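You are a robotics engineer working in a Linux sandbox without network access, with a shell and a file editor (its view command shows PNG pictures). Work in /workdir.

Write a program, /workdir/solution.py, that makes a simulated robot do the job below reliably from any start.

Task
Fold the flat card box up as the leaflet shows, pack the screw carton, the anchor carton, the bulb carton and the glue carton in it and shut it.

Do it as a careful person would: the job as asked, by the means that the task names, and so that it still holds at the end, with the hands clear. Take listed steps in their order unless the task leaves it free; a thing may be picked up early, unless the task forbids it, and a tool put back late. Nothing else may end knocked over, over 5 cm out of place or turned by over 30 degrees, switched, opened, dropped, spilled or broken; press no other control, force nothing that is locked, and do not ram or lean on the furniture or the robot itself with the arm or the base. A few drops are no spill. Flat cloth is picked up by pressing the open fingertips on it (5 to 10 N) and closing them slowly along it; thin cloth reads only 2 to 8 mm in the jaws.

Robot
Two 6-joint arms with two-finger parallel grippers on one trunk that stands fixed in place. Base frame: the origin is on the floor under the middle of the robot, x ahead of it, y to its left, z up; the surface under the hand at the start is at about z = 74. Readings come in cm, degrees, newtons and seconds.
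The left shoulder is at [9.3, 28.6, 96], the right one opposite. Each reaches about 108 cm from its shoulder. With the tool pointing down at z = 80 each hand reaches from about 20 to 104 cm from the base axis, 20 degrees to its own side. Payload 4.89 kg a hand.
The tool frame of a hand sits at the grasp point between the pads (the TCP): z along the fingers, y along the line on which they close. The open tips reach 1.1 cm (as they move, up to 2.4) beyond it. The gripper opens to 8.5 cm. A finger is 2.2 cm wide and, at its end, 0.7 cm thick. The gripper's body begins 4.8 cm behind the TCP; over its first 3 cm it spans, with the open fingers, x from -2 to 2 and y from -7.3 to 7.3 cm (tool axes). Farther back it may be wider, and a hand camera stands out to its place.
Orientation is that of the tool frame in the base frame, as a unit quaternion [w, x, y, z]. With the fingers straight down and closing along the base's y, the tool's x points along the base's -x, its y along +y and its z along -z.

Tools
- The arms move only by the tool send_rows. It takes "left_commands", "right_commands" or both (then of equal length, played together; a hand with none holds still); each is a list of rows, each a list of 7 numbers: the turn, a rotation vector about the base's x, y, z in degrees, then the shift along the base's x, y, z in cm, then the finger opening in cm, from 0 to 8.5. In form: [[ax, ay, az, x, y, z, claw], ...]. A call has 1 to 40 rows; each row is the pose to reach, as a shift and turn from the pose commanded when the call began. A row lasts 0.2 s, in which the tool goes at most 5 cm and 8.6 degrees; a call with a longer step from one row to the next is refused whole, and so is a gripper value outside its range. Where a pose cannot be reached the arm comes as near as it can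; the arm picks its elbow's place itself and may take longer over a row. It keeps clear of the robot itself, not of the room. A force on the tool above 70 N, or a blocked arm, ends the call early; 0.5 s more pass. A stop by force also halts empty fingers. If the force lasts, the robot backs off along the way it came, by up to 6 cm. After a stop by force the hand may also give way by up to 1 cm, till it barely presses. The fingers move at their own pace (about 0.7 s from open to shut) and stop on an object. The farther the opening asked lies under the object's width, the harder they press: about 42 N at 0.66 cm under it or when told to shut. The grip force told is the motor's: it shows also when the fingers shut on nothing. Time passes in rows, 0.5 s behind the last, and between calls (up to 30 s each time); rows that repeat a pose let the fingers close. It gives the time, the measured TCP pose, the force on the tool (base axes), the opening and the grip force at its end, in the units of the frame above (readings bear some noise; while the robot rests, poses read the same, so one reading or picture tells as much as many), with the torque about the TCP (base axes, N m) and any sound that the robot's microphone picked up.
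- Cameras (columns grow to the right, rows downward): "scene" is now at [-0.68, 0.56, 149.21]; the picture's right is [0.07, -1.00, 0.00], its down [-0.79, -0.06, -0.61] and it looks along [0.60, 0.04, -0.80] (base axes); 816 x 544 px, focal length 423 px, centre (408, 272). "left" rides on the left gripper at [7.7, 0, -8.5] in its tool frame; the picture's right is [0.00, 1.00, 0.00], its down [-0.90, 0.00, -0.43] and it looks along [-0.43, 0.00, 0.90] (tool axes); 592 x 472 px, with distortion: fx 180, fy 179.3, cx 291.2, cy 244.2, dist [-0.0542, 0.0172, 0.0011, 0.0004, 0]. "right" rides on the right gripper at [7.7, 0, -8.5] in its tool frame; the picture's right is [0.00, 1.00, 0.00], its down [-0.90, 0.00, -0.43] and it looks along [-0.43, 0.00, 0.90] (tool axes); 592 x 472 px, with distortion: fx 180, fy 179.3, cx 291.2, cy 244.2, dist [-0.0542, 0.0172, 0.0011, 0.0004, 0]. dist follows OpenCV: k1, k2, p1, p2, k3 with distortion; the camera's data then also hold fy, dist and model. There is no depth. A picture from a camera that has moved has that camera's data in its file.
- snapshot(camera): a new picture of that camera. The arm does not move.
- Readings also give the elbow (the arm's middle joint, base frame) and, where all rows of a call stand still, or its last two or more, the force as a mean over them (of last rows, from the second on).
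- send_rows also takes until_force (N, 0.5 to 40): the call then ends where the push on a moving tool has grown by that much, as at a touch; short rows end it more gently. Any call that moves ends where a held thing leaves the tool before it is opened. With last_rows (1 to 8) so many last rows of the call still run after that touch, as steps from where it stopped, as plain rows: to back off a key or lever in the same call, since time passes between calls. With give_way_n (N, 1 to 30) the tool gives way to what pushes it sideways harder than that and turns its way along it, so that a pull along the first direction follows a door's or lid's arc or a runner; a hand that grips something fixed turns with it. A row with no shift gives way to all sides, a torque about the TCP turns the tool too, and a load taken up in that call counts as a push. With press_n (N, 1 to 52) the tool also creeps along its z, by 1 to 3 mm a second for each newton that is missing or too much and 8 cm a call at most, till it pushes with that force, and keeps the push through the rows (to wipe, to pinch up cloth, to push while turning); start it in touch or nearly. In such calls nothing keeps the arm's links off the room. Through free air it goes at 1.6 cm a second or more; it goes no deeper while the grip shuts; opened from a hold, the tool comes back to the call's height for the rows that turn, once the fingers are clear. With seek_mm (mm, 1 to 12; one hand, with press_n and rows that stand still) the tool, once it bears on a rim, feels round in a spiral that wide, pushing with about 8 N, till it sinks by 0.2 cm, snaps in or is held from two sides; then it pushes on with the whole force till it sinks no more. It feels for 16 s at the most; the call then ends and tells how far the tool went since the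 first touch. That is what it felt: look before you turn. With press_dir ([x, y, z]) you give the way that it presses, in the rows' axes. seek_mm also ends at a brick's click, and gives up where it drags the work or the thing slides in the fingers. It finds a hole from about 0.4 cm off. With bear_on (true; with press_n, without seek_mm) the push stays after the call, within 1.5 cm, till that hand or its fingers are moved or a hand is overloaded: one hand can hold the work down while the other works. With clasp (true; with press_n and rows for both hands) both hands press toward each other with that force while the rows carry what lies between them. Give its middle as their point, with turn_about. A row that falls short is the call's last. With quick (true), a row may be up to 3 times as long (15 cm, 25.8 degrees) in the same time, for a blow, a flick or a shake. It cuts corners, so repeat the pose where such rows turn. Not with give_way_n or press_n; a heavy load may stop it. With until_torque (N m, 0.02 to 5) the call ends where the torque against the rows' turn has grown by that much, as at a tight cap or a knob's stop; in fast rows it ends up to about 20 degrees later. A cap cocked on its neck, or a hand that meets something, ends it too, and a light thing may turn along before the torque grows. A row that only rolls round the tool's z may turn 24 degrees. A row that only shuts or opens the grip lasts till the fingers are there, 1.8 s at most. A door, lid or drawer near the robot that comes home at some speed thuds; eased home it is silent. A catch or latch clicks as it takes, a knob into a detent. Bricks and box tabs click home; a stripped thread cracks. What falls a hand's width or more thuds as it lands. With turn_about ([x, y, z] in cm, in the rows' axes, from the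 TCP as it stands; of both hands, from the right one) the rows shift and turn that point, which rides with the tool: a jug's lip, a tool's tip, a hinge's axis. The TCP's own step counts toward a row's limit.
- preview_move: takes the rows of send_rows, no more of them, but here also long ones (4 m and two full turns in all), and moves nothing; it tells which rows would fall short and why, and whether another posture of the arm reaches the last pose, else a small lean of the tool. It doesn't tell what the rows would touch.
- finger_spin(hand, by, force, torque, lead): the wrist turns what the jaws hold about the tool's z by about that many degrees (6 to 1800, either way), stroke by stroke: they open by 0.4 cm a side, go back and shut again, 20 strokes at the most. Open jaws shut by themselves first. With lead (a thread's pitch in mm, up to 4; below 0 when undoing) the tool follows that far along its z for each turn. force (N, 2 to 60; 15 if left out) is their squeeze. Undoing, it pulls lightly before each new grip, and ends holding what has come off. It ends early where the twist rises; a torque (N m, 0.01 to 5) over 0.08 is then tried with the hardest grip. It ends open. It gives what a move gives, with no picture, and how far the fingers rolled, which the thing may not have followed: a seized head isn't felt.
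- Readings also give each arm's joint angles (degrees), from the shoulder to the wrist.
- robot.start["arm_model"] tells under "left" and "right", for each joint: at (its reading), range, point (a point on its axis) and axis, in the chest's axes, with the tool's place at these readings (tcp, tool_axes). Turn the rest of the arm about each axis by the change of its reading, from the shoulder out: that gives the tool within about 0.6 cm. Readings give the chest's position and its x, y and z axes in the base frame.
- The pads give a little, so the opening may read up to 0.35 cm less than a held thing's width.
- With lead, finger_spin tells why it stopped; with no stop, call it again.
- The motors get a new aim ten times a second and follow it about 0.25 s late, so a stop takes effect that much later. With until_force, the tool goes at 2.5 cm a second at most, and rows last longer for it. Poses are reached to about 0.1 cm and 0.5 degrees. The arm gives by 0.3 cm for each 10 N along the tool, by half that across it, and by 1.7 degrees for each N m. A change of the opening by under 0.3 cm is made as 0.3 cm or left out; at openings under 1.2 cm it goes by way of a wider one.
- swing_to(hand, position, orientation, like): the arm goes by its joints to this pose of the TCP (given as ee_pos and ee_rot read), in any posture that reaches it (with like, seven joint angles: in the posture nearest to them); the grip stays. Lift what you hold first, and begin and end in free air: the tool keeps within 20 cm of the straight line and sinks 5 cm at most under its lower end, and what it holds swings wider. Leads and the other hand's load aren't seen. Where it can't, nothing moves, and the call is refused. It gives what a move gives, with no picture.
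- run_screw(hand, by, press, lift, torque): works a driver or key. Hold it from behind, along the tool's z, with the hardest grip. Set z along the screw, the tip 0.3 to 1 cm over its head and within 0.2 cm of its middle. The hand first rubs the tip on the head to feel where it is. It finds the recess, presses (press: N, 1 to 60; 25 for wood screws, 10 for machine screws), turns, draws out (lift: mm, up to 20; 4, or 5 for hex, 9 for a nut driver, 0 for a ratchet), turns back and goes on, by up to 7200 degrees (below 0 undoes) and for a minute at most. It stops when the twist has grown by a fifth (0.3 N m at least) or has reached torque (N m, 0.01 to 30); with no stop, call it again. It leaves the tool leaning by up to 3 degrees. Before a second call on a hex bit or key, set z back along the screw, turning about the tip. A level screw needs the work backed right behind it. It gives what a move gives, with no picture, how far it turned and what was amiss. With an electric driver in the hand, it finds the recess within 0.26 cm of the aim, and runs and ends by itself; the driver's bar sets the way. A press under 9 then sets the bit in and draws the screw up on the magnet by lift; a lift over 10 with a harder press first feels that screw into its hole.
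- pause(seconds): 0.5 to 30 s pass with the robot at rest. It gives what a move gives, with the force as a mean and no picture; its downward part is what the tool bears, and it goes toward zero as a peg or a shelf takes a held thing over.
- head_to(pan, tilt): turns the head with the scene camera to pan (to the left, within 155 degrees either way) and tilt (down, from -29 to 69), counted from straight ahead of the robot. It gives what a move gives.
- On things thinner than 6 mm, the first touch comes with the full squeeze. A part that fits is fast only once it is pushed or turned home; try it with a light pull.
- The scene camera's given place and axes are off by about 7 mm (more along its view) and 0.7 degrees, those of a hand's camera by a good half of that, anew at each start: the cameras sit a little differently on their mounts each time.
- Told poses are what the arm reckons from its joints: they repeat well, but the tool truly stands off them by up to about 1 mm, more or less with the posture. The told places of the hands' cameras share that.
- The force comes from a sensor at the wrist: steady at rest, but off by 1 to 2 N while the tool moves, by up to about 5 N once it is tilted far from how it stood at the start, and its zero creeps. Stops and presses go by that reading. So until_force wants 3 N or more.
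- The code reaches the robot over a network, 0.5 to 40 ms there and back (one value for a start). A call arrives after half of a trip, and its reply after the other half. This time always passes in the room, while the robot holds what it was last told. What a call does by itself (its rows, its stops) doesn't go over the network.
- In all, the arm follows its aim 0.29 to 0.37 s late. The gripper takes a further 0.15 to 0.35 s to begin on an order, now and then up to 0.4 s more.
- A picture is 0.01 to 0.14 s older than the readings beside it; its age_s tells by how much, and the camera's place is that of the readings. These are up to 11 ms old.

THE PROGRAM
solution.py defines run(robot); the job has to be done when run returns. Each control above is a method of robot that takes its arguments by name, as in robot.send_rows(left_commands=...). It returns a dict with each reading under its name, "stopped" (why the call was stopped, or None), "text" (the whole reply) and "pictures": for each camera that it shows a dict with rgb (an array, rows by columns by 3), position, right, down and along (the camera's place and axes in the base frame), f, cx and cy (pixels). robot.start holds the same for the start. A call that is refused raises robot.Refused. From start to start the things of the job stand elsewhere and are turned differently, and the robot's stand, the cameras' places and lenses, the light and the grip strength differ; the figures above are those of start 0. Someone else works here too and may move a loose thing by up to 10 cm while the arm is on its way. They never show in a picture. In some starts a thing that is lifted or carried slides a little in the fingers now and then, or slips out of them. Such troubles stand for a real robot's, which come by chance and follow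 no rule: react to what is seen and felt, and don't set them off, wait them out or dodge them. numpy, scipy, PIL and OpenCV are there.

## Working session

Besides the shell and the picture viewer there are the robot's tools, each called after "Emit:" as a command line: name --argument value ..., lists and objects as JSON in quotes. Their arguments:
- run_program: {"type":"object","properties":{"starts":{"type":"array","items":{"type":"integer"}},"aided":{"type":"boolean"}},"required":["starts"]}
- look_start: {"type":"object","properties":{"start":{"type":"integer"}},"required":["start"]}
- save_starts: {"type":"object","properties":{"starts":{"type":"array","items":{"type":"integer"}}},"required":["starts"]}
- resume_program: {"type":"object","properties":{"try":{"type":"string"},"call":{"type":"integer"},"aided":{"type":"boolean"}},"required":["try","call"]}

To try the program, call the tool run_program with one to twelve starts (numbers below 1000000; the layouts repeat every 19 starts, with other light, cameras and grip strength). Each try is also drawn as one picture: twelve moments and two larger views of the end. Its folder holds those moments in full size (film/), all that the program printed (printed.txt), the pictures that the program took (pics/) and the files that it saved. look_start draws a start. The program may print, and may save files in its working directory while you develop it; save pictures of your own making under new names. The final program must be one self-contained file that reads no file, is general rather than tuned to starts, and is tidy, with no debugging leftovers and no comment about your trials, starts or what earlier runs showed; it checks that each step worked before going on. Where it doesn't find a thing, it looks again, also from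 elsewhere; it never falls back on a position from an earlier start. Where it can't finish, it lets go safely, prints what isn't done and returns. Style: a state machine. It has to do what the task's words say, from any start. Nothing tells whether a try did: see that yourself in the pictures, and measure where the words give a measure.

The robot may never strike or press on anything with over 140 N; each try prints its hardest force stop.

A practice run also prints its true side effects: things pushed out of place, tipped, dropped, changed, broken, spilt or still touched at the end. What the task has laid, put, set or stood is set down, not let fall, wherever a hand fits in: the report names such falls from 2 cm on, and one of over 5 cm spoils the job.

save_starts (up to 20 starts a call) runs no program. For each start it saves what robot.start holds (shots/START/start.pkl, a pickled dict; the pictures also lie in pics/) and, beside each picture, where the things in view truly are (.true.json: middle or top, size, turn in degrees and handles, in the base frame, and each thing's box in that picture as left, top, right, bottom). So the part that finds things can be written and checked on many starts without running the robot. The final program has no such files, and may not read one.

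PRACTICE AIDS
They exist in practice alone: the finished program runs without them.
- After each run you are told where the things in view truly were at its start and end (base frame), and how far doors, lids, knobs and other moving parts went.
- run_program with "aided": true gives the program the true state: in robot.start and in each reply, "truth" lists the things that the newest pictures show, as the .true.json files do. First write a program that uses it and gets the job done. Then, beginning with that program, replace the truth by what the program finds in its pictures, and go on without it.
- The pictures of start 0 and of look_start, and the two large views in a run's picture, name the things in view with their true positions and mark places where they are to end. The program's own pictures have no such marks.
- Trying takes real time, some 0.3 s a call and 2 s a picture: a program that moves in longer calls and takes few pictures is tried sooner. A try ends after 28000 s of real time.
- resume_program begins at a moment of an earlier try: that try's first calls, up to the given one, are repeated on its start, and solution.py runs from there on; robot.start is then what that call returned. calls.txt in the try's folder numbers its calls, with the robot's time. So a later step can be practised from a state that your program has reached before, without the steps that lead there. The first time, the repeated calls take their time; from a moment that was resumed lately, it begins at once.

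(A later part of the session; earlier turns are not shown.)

```bash
/workdir/dev/L
```

```text
08:12:42
##### 037_start16
== find_blank #0 t=0
   agree 1572
== make_room #20 t=40
  look #29 (40.3,-12.6,13.6) off(0.03,-0.08,-0) saw | true  
  look #38 (42.6,-14.4,6.5) off(-0.03,-0.08,-0.05) saw | true  
  look #47 (43.9,-15.9,1.4) off(0.04,-0.07,0.11) saw | true  
  look #57 (44.0,-15.9,1.3) off(0.02,-0.1,-0.06) saw | true  
  look #66 (43.9,-16.0,1.3) off(0.01,-0.07,-0.19) saw | true  
  look #75 (43.9,-16.0,1.2) off(0.03,-0.07,-0.09) saw | true  
Traceback (most recent call last):
  File "solution.py", line 926, in run
    try: plain_run(spy)
         ~~~~~~~~~^^^^^
  File "solution.py", line 842, in run
    state = getattr(job, state)()
  File "solution.py", line 912, in f
    return getattr(Plain,name)(s)
           ~~~~~~~~~~~~~~~~~~~^^^
  File "solution.py", line 715, in make_room
    self.slide_box(FLAT_BLANK, (50, -7, 0))
    ~~~~~~~~~~~~~~^^^^^^^^^^^^^^^^^^^^^^^^^
  File "solution.py", line 635, in slide_box
    raise Trouble('the box would not slide to where there is room')
<run_path>.Trouble: the box would not slide to where there is room

END #75 t=154
##### 037_start3
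== find_blank #0 t=0
   agree 1714
== make_room #20 t=39
  look #29 (53.5,-14.1,-33.7) off(-0.09,-0.01,0.18) saw | true  
  look #38 (53.5,-14.1,-33.6) off(-0.08,-0.01,0) saw | true  
  look #47 (53.5,-14.1,-33.5) off(-0.08,-0.01,0.07) saw | true  
  look #56 (53.3,-14.1,-33.3) off(-0.09,0.02,0.12) saw | true  
  look #65 (53.3,-14.1,-33.4) off(-0.08,0,-0.11) saw | true  
  look #74 (53.2,-14.1,-33.3) off(-0.07,0.01,-0.14) saw | true  
Traceback (most recent call last):
  File "solution.py", line 926, in run
    try: plain_run(spy)
         ~~~~~~~~~^^^^^
  File "solution.py", line 842, in run
    state = getattr(job, state)()
  File "solution.py", line 912, in f
    return getattr(Plain,name)(s)
           ~~~~~~~~~~~~~~~~~~~^^^
  File "solution.py", line 715, in make_room
    self.slide_box(FLAT_BLANK, (50, -7, 0))
    ~~~~~~~~~~~~~~^^^^^^^^^^^^^^^^^^^^^^^^^
  File "solution.py", line 635, in slide_box
    raise Trouble('the box would not slide to where there is room')
<run_path>.Trouble: the box would not slide to where there is room

END #74 t=147
##### 037_start6
== find_blank #0 t=0
   agree 1744
== make_room #20 t=39
  look #29 (40.6,-12.1,-8.2) off(0.06,0.09,0.06) saw | true  
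  look #38 (40.3,-10.7,-6.2) off(0.03,0.06,-0.05) saw | true  
== fold_sides #38 t=77
   lift 0.05 -1.38 10.34 (-15.9,-5.7,4.2)
   over (-0.2,-0.02,-0.5)
  look #57 (40.8,-10.7,-5.2) off(0.06,0.04,0.07) saw S-=83 FE-=-22 BE-=-28 | true S-=14 
   lift -0.01 -0.86 14.39 (11.2,-3.7,5.7)
   over (4.1,0.08,9.7)
  look #74 (40.8,-10.7,-5.5) off(0.04,0.04,0.16) saw S+=92 FE+=-38 BE+=-38 | true S+=91 FE+=-37 BE+=-37 
== fold_ears #74 t=156
   ear (0.14,0.62,0.3)
   ear (0.06,0.41,1.1)
  look #91 (40.8,-10.8,-5.4) off(0.05,0.09,-0.09) saw FE-=1 FE+=94 S-=13 S+=90 | true S+=89 FE+=89 
   ear (-0.23,-0.73,0)
   ear (1.1,0,1.6)
  look #109 (40.8,-10.8,-5.3) off(0.14,0.05,-0.01) saw BE-=88 BE+=109 S-=11 S+=91 | true S+=91 BE+=89 
== raise_front #109 t=238
   lift 0.06 -0.78 14.98 (-0.9,7.4,4.3)
  . slide #120 L (-1.0,4.0,2.0) 4.57 R (-4.0,-3.0,38.0) 6.55 WT=33 IW=47 off(0.18,-0.09,0.02)
  . top #123 L (0,0,5.0) 4.57 R (-4.0,-2.0,40.0) 6.62 FW=90 WT=63 IW=55 off(0.22,-0.09,0.18)
  . rest #126 L (-1.0,-0,0) 4.57 R (-4.0,-2.0,41.0) 6.62 FW=47 WT=34 IW=28 off(0.22,-0.09,0.18)
== roll_front #126 t=275
  . up #129 L (-1.0,1.0,2.0) 4.57 R (-4.0,-1.0,40.0) 6.62 FW=90 WT=42 IW=33 off(0.24,-0.09,0.16)
  . a15 #132 L (-0,-1.0,8.0) 2.12 R (-4.0,-1.0,41.0) 6.62 WT=97 IW=62 off(0.26,-0.08,0.01)
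  . b #136 L (1.0,-10.0,1.0) 1.91 R (-5.0,0,40.0) 6.62 WT=89 IW=74 off(0.25,-0.04,-0.01)
  . c #139 L (-2.0,-10.0,12.0) 1.91 R (-4.0,0,40.0) 6.62 IW=76 off(0.25,-0.02,0.14)
  . press #145 L (-3.0,2.0,25.0) 6.34 R (-4.0,-1.0,39.0) 6.62 FW=47 WT=68 IW=54 off(0.25,-0.02,0.14)
  look #153 (41.2,-7.6,-5.2) off(0.1,-3.2,0.07) saw S-=12 S+=92 | true FW=50 WT=53 IW=42 
== raise_back #153 t=314
   lift 0.09 -0.80 16.27 (-1.0,-13.3,7.0)
  . pinched #165 L (-5.0,7.0,39.0) 6.73 R (-4.0,-30.0,32.0) 0.00 LF=49 off(0.1,0.37,0.25)
  . up #169 L (-5.0,7.0,39.0) 6.77 R (-1.0,-0,0) 0.00  off(0.1,0.35,0.25)
  . down #172 L (-5.0,6.0,39.0) 6.77 R (-1.0,-0,-0) 0.00 LF=28 off(0.12,0.34,0.11)
  . unheld #176 L (-1.0,1.0,1.0) 5.90 R (-1.0,-1.0,-0) 0.00  off(0.1,0.31,0.09)
  . free #180 L (-1.0,1.0,0) 5.90 R (-1.0,-0,-1.0) 4.00  off(0.1,0.31,0.09)
END #180 t=359
```

```bash
cd /workdir/dev; ls; wc -l src/*; cat build.py; cat L
```

```text
L
all.png
build.py
cam.py
e0.py
e1.py
e_back.py
e_carry.py
e_close.py
e_front.py
e_raise.py
e_roll.py
lay.py
lib0.py
m.png
m2.png
mont.py
prim.py
src
t1.py
t2.py
vt.py
  109 src/a_model.py
  130 src/b_vision.py
  188 src/c_table.py
   92 src/d_arms.py
  165 src/e_skills.py
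  158 src/f_job.py
   85 src/z_debug.py
  927 total
"""build.py [final] [cheat] [peek] [stop=state] [resume=run:state[:k]]"""
import sys,glob,re,pickle,base64,zlib
A=dict((a.split('=')+[True])[:2] for a in sys.argv[1:])
s=''.join(open(f).read() for f in sorted(glob.glob('/workdir/dev/src/[a-y]_*.py')))
if 'final' in A:
    s=re.sub(r'\n    def (note|peek)\(self, \*a\):\n        pass\n','',s); s=re.sub(r'\n *self\.(note|peek)\(.*','',s)
else:
    names=sorted({'find_blank'}|{n for n in re.findall(r"'([a-z_]+)'",s[s.index('class Job'):]) if f'def {n}(self)' in s}); R=None; off=0
    if 'resume' in A:
        r,st,*k=A['resume'].split(':'); d=glob.glob(f'/workdir/runs/{r}*')[0] if '_' not in r else f'/workdir/runs/{r}'
        off,name,blob=[x for x in pickle.load(open(d+'/dev.pkl','rb'))[1] if x[1]==st][int(k[0]) if k else 0]
        R=(A.get('as',name),base64.b64encode(zlib.compress(blob)).decode()); print('resume',d,'call',off)
    s+=f"\nCHEAT={'cheat' in A}; PEEK={'peek' in A}; VERBOSE={'verbose' in A}; STOP={A.get('stop')!r}; OFFSET={off}; STATE_NAMES={names}\nRESUME={R!r}\n"+open('/workdir/dev/src/z_debug.py').read()
open('/workdir/solution.py','w').write(s); compile(s,'solution.py','exec')
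#!/bin/bash
n=${1:-$(ls /workdir/runs | tail -1 | cut -d_ -f1)}; date +%H:%M:%S
for d in /workdir/runs/${n}*; do echo "##### $(basename $d)"; cat $d/log.txt 2>/dev/null || cat $d/printed.txt; done
```

```bash
cd /workdir/dev; cat src/a_model.py src/b_vision.py
```

```text
"""Folds the flat card box up, packs the four cartons in it and shuts it.

Lengths are in cm, angles in degrees, forces in newtons. The box frame has its origin on the table
under the middle of the box's floor: u points away from the robot, v from the lid to the front wall.
"""
from collections import namedtuple

import cv2
import numpy as np
from scipy import ndimage, optimize, signal
from scipy.spatial.transform import Rotation

X, Y, Z = np.eye(3)
TABLE = 74.0
NEAR, FAR = -1, 1


class Trouble(Exception):
    """A step did not work out."""


def sin(angle):
    return np.sin(np.radians(angle))


def cos(angle):
    return np.cos(np.radians(angle))


def about(axis, angle):
    return Rotation.from_rotvec(np.multiply(axis, angle), degrees=True)


def ramp(value, start, end):
    """0 at start, 1 at end, and level beyond them."""
    return np.clip((value - start) / (end - start), 0, 1)


def placed(points, place, height=TABLE):
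    """Points of a thing that stands at place (x, y, yaw), in the base frame."""
    c, s = cos(place[2]), sin(place[2])
    return np.asarray(points, float) @ [[c, s, 0], [-s, c, 0], [0, 0, 1]] + [place[0], place[1], height]


def along(corners, spacing):
    """Evenly spread points on a line through corners (u, v), and the line's direction at each."""
    points, ways = [], []
    corners = np.c_[corners, np.zeros(len(corners))]
    for a, b in zip(corners, corners[1:]):
        length = np.linalg.norm(b - a)
        count = int(np.ceil(length / spacing))
        points += [a + (b - a) * (k + 0.5) / count for k in range(count)]
        ways += [(b - a) / length] * count
    return np.array(points), np.array(ways)


# ---------------------------------------------------------------- the box and the goods

CARD = 0.3
Panel = namedtuple('Panel', 'parent crease out length outline')


def mirrored(*half):
    return [*half, *[(-u, v) for u, v in half[::-1]]]


def blank_panels():
    """The flat blank: each panel's parent, a point of its crease, its way out from there, its outline."""
    panels = {
        'floor': Panel(None, (0, 0), Y, 0, mirrored((9.15, 9.65), (9.15, -9.65))),
        'front wall': Panel('floor', (0, 9.65), Y, 5.1, mirrored((9.3, 14.75), (9.3, 9.65))),
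        'wall top': Panel('front wall', (0, 14.75), Y, 0.65, mirrored((8.95, 15.4), (8.95, 14.75))),
        'inner wall': Panel('wall top', (0, 15.4), Y, 4.95, mirrored(
            (3.4, 20.35), (3.5, 20.65), (6.6, 20.65), (6.7, 20.35), (8.65, 20.35), (8.95, 15.4))),
        'back wall': Panel('floor', (0, -9.65), -Y, 5.12, mirrored((9.3, -9.65), (9.3, -14.77))),
        'lid': Panel('back wall', (0, -14.77), -Y, 18.3, mirrored((8.75, -14.77), (8.75, -33.06))),
        'flap': Panel('lid', (0, -33.06), -Y, 4.25, mirrored((8.2, -33.06), (7.0, -37.3))),
    }
    for s in (NEAR, FAR):
        panels['side', s] = Panel('floor', (9.15 * s, 0), X * s, 5.15, [
            (u * s, v) for u, v in ((9.15, 9.35), (14.3, 9.35), (14.3, -9.35), (9.15, -9.35))])
        for name, end in (('front ear', 1), ('back ear', -1)):
            panels[name, s] = Panel(('side', s), (0, 9.35 * end), Y * end, 5.9, [
                (u * s, v * end) for u, v in ((9.4, 9.35), (14.05, 9.35), (14.05, 13.3), (13, 15.25), (9.4, 15.25))])
        panels['wing', s] = Panel('lid', (8.7 * s, 0), X * s, 4.3, [
            (u * s, v) for u, v in ((8.7, -15.3), (9.6, -15.45), (10.5, -16.1), (11.3, -17.1), (12.1, -18.4),
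                                    (13.0, -20.1), (13.0, -30.75), (8.7, -32.4))])
    return panels


PANELS = blank_panels()
EDGES = {name: along(panel.outline + panel.outline[:1], 0.7) for name, panel in PANELS.items()}
CARTONS = {'screw': (6.0, 4.0, 2.0), 'anchor': (6.0, 4.0, 2.0), 'bulb': (7.0, 2.6, 2.6), 'glue': (7.5, 2.8, 1.8)}
BOARD = (11.0, 29.0, 0.9)


def folded(folds):
    """For each panel the matrix and shift that take it from the flat blank to where these folds put it."""
    frames = {None: (np.eye(3), np.zeros(3))}
    for name, panel in PANELS.items():
        matrix, shift = frames[panel.parent]
        if folds[name]:
            pivot = np.array([*panel.crease, CARD / 2])
            turned = matrix @ about(np.cross(panel.out, Z), folds[name]).as_matrix()
            matrix, shift = turned, shift + (matrix - turned) @ pivot
        frames[name] = matrix, shift
    return frames


# ---------------------------------------------------------------- seeing

CARD_OVER_TABLE = 0.18      # how much warmer in hue card is than the table


class View:
    """One picture, as shadow-proof hues and log brightness, with its camera."""

    def __init__(self, camera, picture):
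        self.camera, self.picture = camera, picture
        self.axes = np.array([picture[key] for key in ('right', 'down', 'along')])
        logs = np.log(cv2.GaussianBlur(np.asarray(picture['rgb'], np.float32), (0, 0), 0.6) + 4)
        self.light = logs.mean(2)
        self.red = logs[..., 0] - logs[..., 1]
        self.yellow = logs[..., 1] - logs[..., 2]
        self.warm = self.yellow + 0.4 * self.red

    def project(self, points, mount):
        """Pixels of base-frame points; mount is the camera's shift and turn from its told place."""
        p = self.picture
        q = (points - np.asarray(p['position'])) @ self.axes.T - mount[:3]
        q = q @ about(mount[3:], 1).as_matrix()
        depth = np.maximum(q[..., 2], 0.3 * np.hypot(q[..., 0], q[..., 1]) + 1e-6)
        x, y = q[..., 0] / depth, q[..., 1] / depth
        if p.get('dist') is not None:
            k1, k2, p1, p2, k3 = p['dist']
            r2 = x * x + y * y
            gain = 1 + r2 * (k1 + r2 * (k2 + r2 * k3))
            x, y = (x * gain + 2 * p1 * x * y + p2 * (r2 + 2 * x * x),
                    y * gain + 2 * p2 * x * y + p1 * (r2 + 2 * y * y))
        return np.stack([p['f'] * x + p['cx'], p.get('fy', p['f']) * y + p['cy']], -1)


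def sample(image, pixels):
    """The image's values at pixels; NaN outside it."""
    return ndimage.map_coordinates(image, [pixels[..., 1], pixels[..., 0]], float, order=1, cval=np.nan)


class Belief(dict):
    """What is known: the box's 'place', each panel's fold, and each camera's error on its mount."""

    def __init__(self):
        super().__init__({name: 0.0 for name in PANELS}, place=np.zeros(3),
                         scene=np.zeros(6), left=np.zeros(6), right=np.zeros(6))

    def edge_points(self):
        """All panels' edges in the base frame: points on the outer face, on the inner one, and a step along."""
        frames = folded(self)
        return placed(np.concatenate([
            np.array([points, points + CARD * Z, points + 0.1 * ways]) @ frames[name][0].T + frames[name][1]
            for name, (points, ways) in EDGES.items()], axis=1), self['place'])

    def silhouette(self, view, pixels=None):
        if pixels is None:
            pixels = view.project(self.edge_points(), self[view.camera])
        mask = np.zeros(view.warm.shape, np.uint8)
        ends = np.cumsum([len(points) for points, _ in EDGES.values()])
        for face in (pixels[0], pixels[1], (pixels[0] + pixels[1]) / 2):
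            for polygon in np.split(np.round(face * 8).astype(np.int32), ends[:-1]):
                cv2.fillPoly(mask, [polygon], 1, shift=3)
        return cv2.morphologyEx(mask, cv2.MORPH_CLOSE, np.ones((3, 3), np.uint8))

    def match_outline(self, view, span):
        """Pairs points of the box's silhouette with card-to-table edges up to span pixels away.

        Gives the points' faces and numbers, the edges' pixels and their normals."""
        pixels = view.project(self.edge_points(), self[view.camera])
        mask = self.silhouette(view, pixels)
        seen = view.warm[(mask > 0) & (view.warm > 0.28) & (view.light > 4.2)]
        card = np.median(seen) if seen.size else np.inf
        normal = (pixels[2] - pixels[0])[:, ::-1] * (1, -1)
        normal = np.r_[normal, -normal]
        normal /= np.linalg.norm(normal, axis=1, keepdims=True) + 1e-9
        number = np.arange(len(normal)) % pixels.shape[1]
        face = (((pixels[1] - pixels[0])[number] * normal).sum(1) > 0).astype(int)
        start = pixels[face, number]
        across = sample(mask, start[:, None] + np.array([-3, 2.5, 5])[:, None] * normal[:, None])
        rim = (across[:, 0] > 0.5) & (across[:, 1:].sum(1) < 0.3)
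        face, number, start, normal = face[rim], number[rim], start[rim], normal[rim]

        steps = np.arange(-span - 4, span + 4.1, 0.5)
        line = start[:, None] + steps[:, None] * normal[:, None]
        hue = (sample(view.warm, line) - card) / CARD_OVER_TABLE + 1
        hue[~(sample(view.light, line) > 3.75)] = np.nan
        windows = np.lib.stride_tricks.sliding_window_view(hue, 17, axis=1)
        inside, outside = windows[..., :5].mean(2), windows[..., -5:].mean(2)
        drop = windows @ np.r_[np.ones(8), 0, -np.ones(8)] / 8
        fits = (inside > 0.55) & (inside < 2.2) & (outside > -0.55) & (outside < 0.6) & (drop > 0.35)
        best = np.where(fits, drop, 0).argmax(1)
        rows = np.flatnonzero(fits.any(1) & (best > 0) & (best < drop.shape[1] - 1))
        pick = rows, best[rows]
        share = (windows[pick][:, 4:13] - outside[pick][:, None]) / (inside - outside)[pick][:, None].clip(0.3)
        offset = steps[best[rows] + 8] + (share.clip(0, 1).mean(1) - 0.5) * 4.5
        return face[rows], number[rows], start[rows] + offset[:, None] * normal[rows], normal[rows]

    def fit(self, views, doubts, spans=(12, 6, 3)):
        """Adjusts the entries named in doubts (their standard deviations) till the silhouette fits the views.

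        Gives the number of edge points that agree and the standard deviations that are left."""
        prior = np.hstack([self[key] for key in doubts])
        sigma = np.hstack(list(doubts.values()))
        cuts = np.cumsum([np.size(doubt) for doubt in doubts.values()])[:-1]

        def misses(change):
            for key, value in zip(doubts, np.split(prior + change * sigma, cuts)):
                self[key] = value if value.size > 1 else value[0]
            points = self.edge_points()
            return np.concatenate([
                ((view.project(points[face, number], self[view.camera]) - edge) * normal).sum(1)
                for view, (face, number, edge, normal) in zip(views, matches)])

        change, unit = np.zeros(len(prior)), np.eye(len(prior))
        for span in spans:
            matches = [self.match_outline(view, span) for view in views]
            miss = misses(change)
            slope = np.array([(misses(change + 0.01 * row) - miss) / 0.01 for row in unit]).T
            step = np.zeros(len(prior))
            for scale in np.geomspace(span, 0.6, 8):
                weighted = slope.T / (1 + ((miss + slope @ step) / scale) ** 2)
                spread = np.linalg.inv(weighted @ slope + unit)
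                step = -spread @ (weighted @ miss + change)
            change += step
            miss = misses(change)
        return int((abs(miss) < 1.2).sum()), dict(zip(doubts, np.split(np.sqrt(np.diag(spread)) * sigma, cuts)))

    def update_from(self, views, unsure):
        self.fit(views[:1], {'place': (2, 2, 4)}, (14, 7))
        self.fit(views, {'place': (1, 1, 2), **{name: 20 for name in unsure}}, (14, 8, 4, 3))
```

```bash
cd /workdir/dev; cat src/c_table.py src/d_arms.py
```

```text
CELL = 0.5
GRID = np.moveaxis(np.mgrid[14:100:CELL, -70:60:CELL, 0:1], 0, -1)[:, :, 0]


def on_grid(points):
    """Column and row of base-frame points in a map over GRID."""
    return ((points - GRID[0, 0]) / CELL)[..., 1::-1]


def covers(size, place, points):
    """Which points lie over a rectangle of that size at that place."""
    local = placed(points - placed((0, 0, 0), place), (0, 0, -place[2]))
    return (abs(local[..., :2]) < np.divide(size[:2], 2)).all(-1)


class TopView:
    """A picture laid flat on the table; its hue is 0 on the table and 1 on card."""

    def __init__(self, view, belief):
        pixels = view.project(GRID + TABLE * Z, belief[view.camera])
        warm, light = sample(view.warm, pixels), sample(view.light, pixels)
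        ahead = GRID[..., 0] > 32
        self.lit = light > np.nanmedian(light[ahead]) - 0.8
        self.hue = (warm - np.nanmedian(warm[ahead])) / CARD_OVER_TABLE
        self.bare = self.lit & (abs(self.hue) < 0.4)
        self.box = sample(belief.silhouette(view), pixels) > 0.5

    def search(self, shape, place, likely, turns):
        """Where a shape, drawn here at place, lies best on likely cells amid bare table; and how well (0 to 1)."""
        best, radius = (0, place), 90
        for turn in turns:
            matrix = cv2.getRotationMatrix2D(tuple(on_grid(placed((0, 0, 0), place))), float(turn), 1)
            matrix[:, 2] += radius - on_grid(placed((0, 0, 0), place))
            body = cv2.warpAffine(shape.astype(float), matrix, (2 * radius + 1,) * 2)
            ring = cv2.dilate(body, np.ones((7, 7))) - body
            score = (signal.correlate(likely * 1.0, body / body.sum(), 'same', 'fft')
                     * (0.5 + 0.5 * signal.correlate(self.bare * 1.0, ring / ring.sum(), 'same', 'fft')))
            cell = np.unravel_index(score.argmax(), score.shape)
            if score[cell] > best[0]:
                best = score[cell], np.array([*GRID[cell][:2], place[2] + turn])
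        return best[::-1]

    def find_box(self, drawn_at):
        place, score = self.search(self.box, drawn_at, self.lit & (self.hue > 0.5), range(-70, 71, 2))
        if score < 0.6:
            raise Trouble('the box is not to be seen')
        return place

    def find_board(self):
        drawn_at = GRID.mean((0, 1))
        wood = (self.hue > 0.3) & ~self.box & ~self.find_leaflet() & (self.beyond_edge() > 1)
        likely = ndimage.binary_closing(wood, iterations=6)
        place, score = self.search(covers(BOARD, drawn_at, GRID), drawn_at, likely, range(0, 180, 2))
        if score < 0.4:
            raise Trouble('the goods board is not to be seen')
        return place

    def find_leaflet(self):
        """The cells that the leaflet stands on or hides."""
        white = self.lit & (self.hue < -0.5) & (GRID[..., 0] > 45) & (abs(GRID[..., 1] + 15) < 50)
        labels, count = ndimage.label(ndimage.binary_opening(white))
        sizes = np.bincount(labels.ravel())[1:]
        if not count or sizes.max() * CELL ** 2 < 100:
            raise Trouble('the leaflet is not to be seen')
        hull = cv2.convexHull(cv2.findNonZero((labels == sizes.argmax() + 1).astype(np.uint8)))
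        return cv2.fillConvexPoly(np.zeros(white.shape, np.uint8), hull, 1) > 0

    def beyond_edge(self):
        """How far each cell lies beyond the table's near edge."""
        strips = np.moveaxis(np.mgrid[-2.75:3:0.5, -45:45, 0:1], 0, -1)

        def contrast(line):
            bare = np.nan_to_num(sample(self.bare, on_grid(placed(strips, line))))
            return (bare * np.sign(strips[..., 0])).mean()

        x, _, yaw = max(((x, 0, yaw) for x in np.arange(14, 46, CELL) for yaw in range(-20, 21)), key=contrast)
        return (GRID - x * X) @ [cos(yaw), sin(yaw), 0]


Carton = namedtuple('Carton', 'place foot size miss')
BEARINGS = np.array([cos(np.arange(0, 360, 15)), sin(np.arange(0, 360, 15))])
CORNERS = np.array([(u, v, z) for u in (-0.5, 0.5) for v in (-0.5, 0.5) for z in (0, 1)])


def carton_colour(view, name):
    """The pixels that have this carton's colour, judged against the table's."""
    wood = (view.warm > 0.14) & (view.light > 4)
    red = view.red - np.median(view.red[wood])
    yellow = view.yellow - np.percentile(view.yellow[wood], 25)
    return (view.light > 2.9) & {
        'screw': (yellow < -0.3) & (red < -0.22) & (yellow < 0.65 * red),
        'anchor': (yellow > 0.62) & (red < 0.3 * yellow),
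        'bulb': (red > 0.32) & (yellow < 0.6 * red),
        'glue': (red < -0.3) & (yellow > 0.65 * red),
    }[name]


def fit_carton(view, mount, name, blob, start, foot_at):
    """The way of lying, near start, in which the carton best fills the blob's convex outline."""
    extent = (blob @ BEARINGS).max(0) + 0.5
    a, b, c = CARTONS[name]
    fits = []
    for size, handicap in (((a, b, c), 0), ((a, c, b), 0.05), ((b, c, a), 0.08)):
        def misses(place):
            miss = (view.project(placed(CORNERS * size, place, foot), mount) @ BEARINGS).max(0) - extent
            return miss - np.clip(miss.mean(), -2, 0.7)     # colour bleeds past an edge

        for yaw in (0, 60, 120):
            place = (*start[:2], yaw)
            for _ in range(2):
                foot = foot_at(place)
                place = optimize.least_squares(misses, place, x_scale=(1, 1, 20), max_nfev=20).x
            pixel = np.sqrt(a * b / len(blob))
            fits.append(Carton(place, foot, size, np.sqrt(np.mean(misses(place) ** 2)) * pixel + handicap))
    return min(fits, key=lambda fit: fit.miss)


def find_carton(view, mount, name, foot_at):
    """The best fit of this carton to a patch of its colour, or None; foot_at tells the ground's height."""
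    mask = ndimage.binary_opening(carton_colour(view, name), np.ones((2, 2)))
    labels, _ = ndimage.label(ndimage.binary_dilation(mask, np.ones((7, 7))))
    pixels = view.project(GRID + (TABLE + 1.5) * Z, mount)
    cells = ndimage.map_coordinates(labels, [pixels[..., 1], pixels[..., 0]], order=0)
    areas = np.bincount(cells.ravel()) * CELL ** 2
    fits = [fit_carton(view, mount, name, np.argwhere((labels == k) & mask)[:, ::-1],
                       GRID[cells == k].mean(0), foot_at)
            for k in range(1, len(areas)) if 10 < areas[k] < 120 and mask[labels == k].sum() > 25]
    return min(fits, key=lambda fit: fit.miss, default=None)


# What a stage needs, in the box frame: points (u, v) with their distance from other things,
# points with table under them, and where each hand's wrist gets nearest to its shoulder.
Needs = namedtuple('Needs', 'free borne wrists')
SHOULDERS = {'left': (6, 42), 'right': (6, -42)}
NEAREST_WRIST = 29
OUTLINE = along(mirrored((8.7, 20.7), (14.3, 15), (14.3, -15), (13, -31), (7, -37.3)) + [(8.7, 20.7)], 2.5)[0][:, :2]
FLAT_BLANK = Needs(
    free=[(OUTLINE, 0.5), ([(15.5, -3)], 2.5), ([(14.2, -26)], 2.5), ([(0, 21.5)], 3), ([(0, -39)], 3)],
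    borne=[(-13, 9), (-13, -9), (-11, -33)],
    wrists=[('right', (-15, -3)), ('right', (-13.6, -10.3)), ('right', (0, -38)), ('left', (0, 31)),
            ('left', (-13.6, 10.3))])
NEAR_WING = Needs(
    free=[(along([(9.3, 10), (9.3, -33), (7, -37.3)], 2.5)[0][:, :2], 1.5), ([(-9, 10), (0, 10), (9, 10)], 5)],
    borne=[(-10, 9), (-15, -26)],
    wrists=[('right', (-13.7, -25))])


class Room:
    """What stands on the table and where it ends: tells where the box can be worked on."""

    def __init__(self, top):
        self.board = top.find_board()
        taken = top.find_leaflet() | covers(BOARD, self.board, GRID)
        self.clearance = (ndimage.distance_transform_edt(~taken) - ndimage.distance_transform_edt(taken)) * CELL
        self.support = top.beyond_edge()

    @staticmethod
    def spread(points, places):
        """Box-frame points (u, v) for the box at each of many places: places by points by (x, y, z)."""
        x, y, yaw = np.reshape(places, (-1, 3)).T[..., None]
        u, v = np.transpose(points)
        return np.stack([x + u * cos(yaw) - v * sin(yaw), y + u * sin(yaw) + v * cos(yaw), 0 * x * u], -1)

    def least(self, field, points, places):
        cells = on_grid(self.spread(points, places))
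        return ndimage.map_coordinates(field, [cells[..., 1], cells[..., 0]], order=1, mode='nearest').min(1)

    def margins(self, needs, places):
        return np.array(
            [self.least(self.clearance, points, places) - distance for points, distance in needs.free]
            + [self.least(self.support, needs.borne, places)]
            + [np.linalg.norm(self.spread([point], places)[:, 0, :2] - SHOULDERS[hand], axis=1) - NEAREST_WRIST
               for hand, point in needs.wrists])

    def best_place(self, needs, liked):
        """The place that meets the needs well and is nearest to the liked one."""
        places = np.mgrid[36:60:0.5, -26:1:1.0, -24:25:2].reshape(3, -1).T
        off = (((places - liked) / (30, 30, 45)) ** 2).sum(1)
        return places[(np.exp(-self.margins(needs, places)).sum(0) + off).argmin()]

    def way(self, needs, start, goal):
        """Places from start to goal, bowed so as to keep the box off the other things."""
        share = np.linspace(0, 1, 9)[1:, None]
        ways = [start + (goal - start) * share + np.sin(np.pi * share) * (x, y, 0)
                for x in (0, -1.5, -3, -5) for y in (0, -1.5, -3, -5)]
        return max(ways, key=lambda way: np.minimum(self.least(self.clearance, needs.free[0][0], way), 1.5).sum())


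# ---------------------------------------------------------------- moving

HANDS = ('left', 'right')
ROWS_A_SECOND = 5
Pose = namedtuple('Pose', 'tcp turn opening')


def finger_reach(opening):
    """How far the fingertips stand beyond the TCP: they swing on links as they open."""
    return np.sqrt(5.75 ** 2 - (opening / 2 - 0.57) ** 2) - 3.35


def hanging(camera, toward=Y, lean=0):
    """Fingers down, the hand's camera on the given side, the wrist leaning toward a direction."""
    return about(np.cross(Z, toward), lean) * Rotation.from_matrix(np.c_[camera, np.cross(-Z, camera), -Z])


def between(a, b, share):
    swing = Rotation.from_rotvec((b.turn * a.turn.inv()).as_rotvec() * share)
    return Pose(a.tcp + (b.tcp - a.tcp) * share, swing * a.turn, a.opening + (b.opening - a.opening) * share)


class Arms:
    """Takes the hands through base-frame poses and keeps the latest readings."""

    def __init__(self, robot):
        self.robot, self.reply = robot, robot.start
        self.aim = {hand: self.measured(hand) for hand in HANDS}
        self.clicks = 0

    def measured(self, hand):
        turn = Rotation.from_quat(np.roll(self.reply[hand + '_ee_rot'], -1))
        return Pose(np.array(self.reply[hand + '_ee_pos'], float), turn, min(self.reply[hand + '_width'], 8.5))

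    def force(self, hand):
        return np.array(self.reply[hand + '_ft_force'], float)

    def settle(self, hand):
        """Takes the measured pose as the commanded one, as the robot does after a stop or a press."""
        self.aim[hand] = self.measured(hand)._replace(opening=self.aim[hand].opening)

    def shifted(self, hand, shift=0, opening=None):
        aim = self.aim[hand]
        return Pose(aim.tcp + shift, aim.turn, aim.opening if opening is None else opening)

    def rows(self, hand, path, step):
        rows = [self.aim[hand]]
        for goal in path if isinstance(path, list) else [path]:
            last = rows[-1]
            count = 1 + int(max(np.linalg.norm(goal.tcp - last.tcp) / step,
                                np.degrees((goal.turn * last.turn.inv()).magnitude()) / 7.5,
                                abs(goal.opening - last.opening) / min(2.4, 2 * step)))
            rows += [between(last, goal, (k + 1) / count) for k in range(count)]
        return rows[1:]

    def move(self, paths, step=3.0, dwell=0.0, carrying=False, **options):
        """Runs each hand's path, step cm a row, and dwells at its end. Tells whether a touch ended it."""
        rows = {hand: self.rows(hand, path, step) for hand, path in paths.items()}
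        total = max(map(len, rows.values())) + round(dwell * ROWS_A_SECOND)
        rows = {hand: poses + poses[-1:] * (total - len(poses)) for hand, poses in rows.items()}
        done = 0
        while done < total:
            part = {hand: poses[done:done + 40] for hand, poses in rows.items()}
            self.reply = self.robot.send_rows(**options, **{
                hand + '_commands': [self.command(hand, pose) for pose in poses] for hand, poses in part.items()})
            self.clicks += self.reply['text'].count('click')
            stop = self.reply['stopped'] or ('out of reach' if 'out of reach' in self.reply['text'] else None)
            lost = stop and 'held thing left' in stop
            if lost and not carrying:
                row = int(stop.split('row ')[1].split()[0]) - 1 if 'row ' in stop else 39
                for hand, poses in part.items():
                    self.aim[hand] = poses[:row + 1][-1]
                    self.settle(hand)
                rest = {hand: poses[min(done + row, total - 1):] for hand, poses in rows.items()}
                return self.move(rest, 3.5, **options)
            for hand, poses in part.items():
                self.aim[hand] = poses[-1]
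                if stop or 'press_n' in options:
                    self.settle(hand)
            if self.reply['stopped'] and not lost and 'until_force' in options:
                return True
            if stop:
                raise Trouble(f'a move ended early: {stop}')
            done += 40
        return False

    def command(self, hand, pose):
        aim = self.aim[hand]
        turn = (pose.turn * aim.turn.inv()).as_rotvec(degrees=True)
        return [float(value) for value in (*turn, *(pose.tcp - aim.tcp), np.clip(pose.opening, 0, 8.5))]
```

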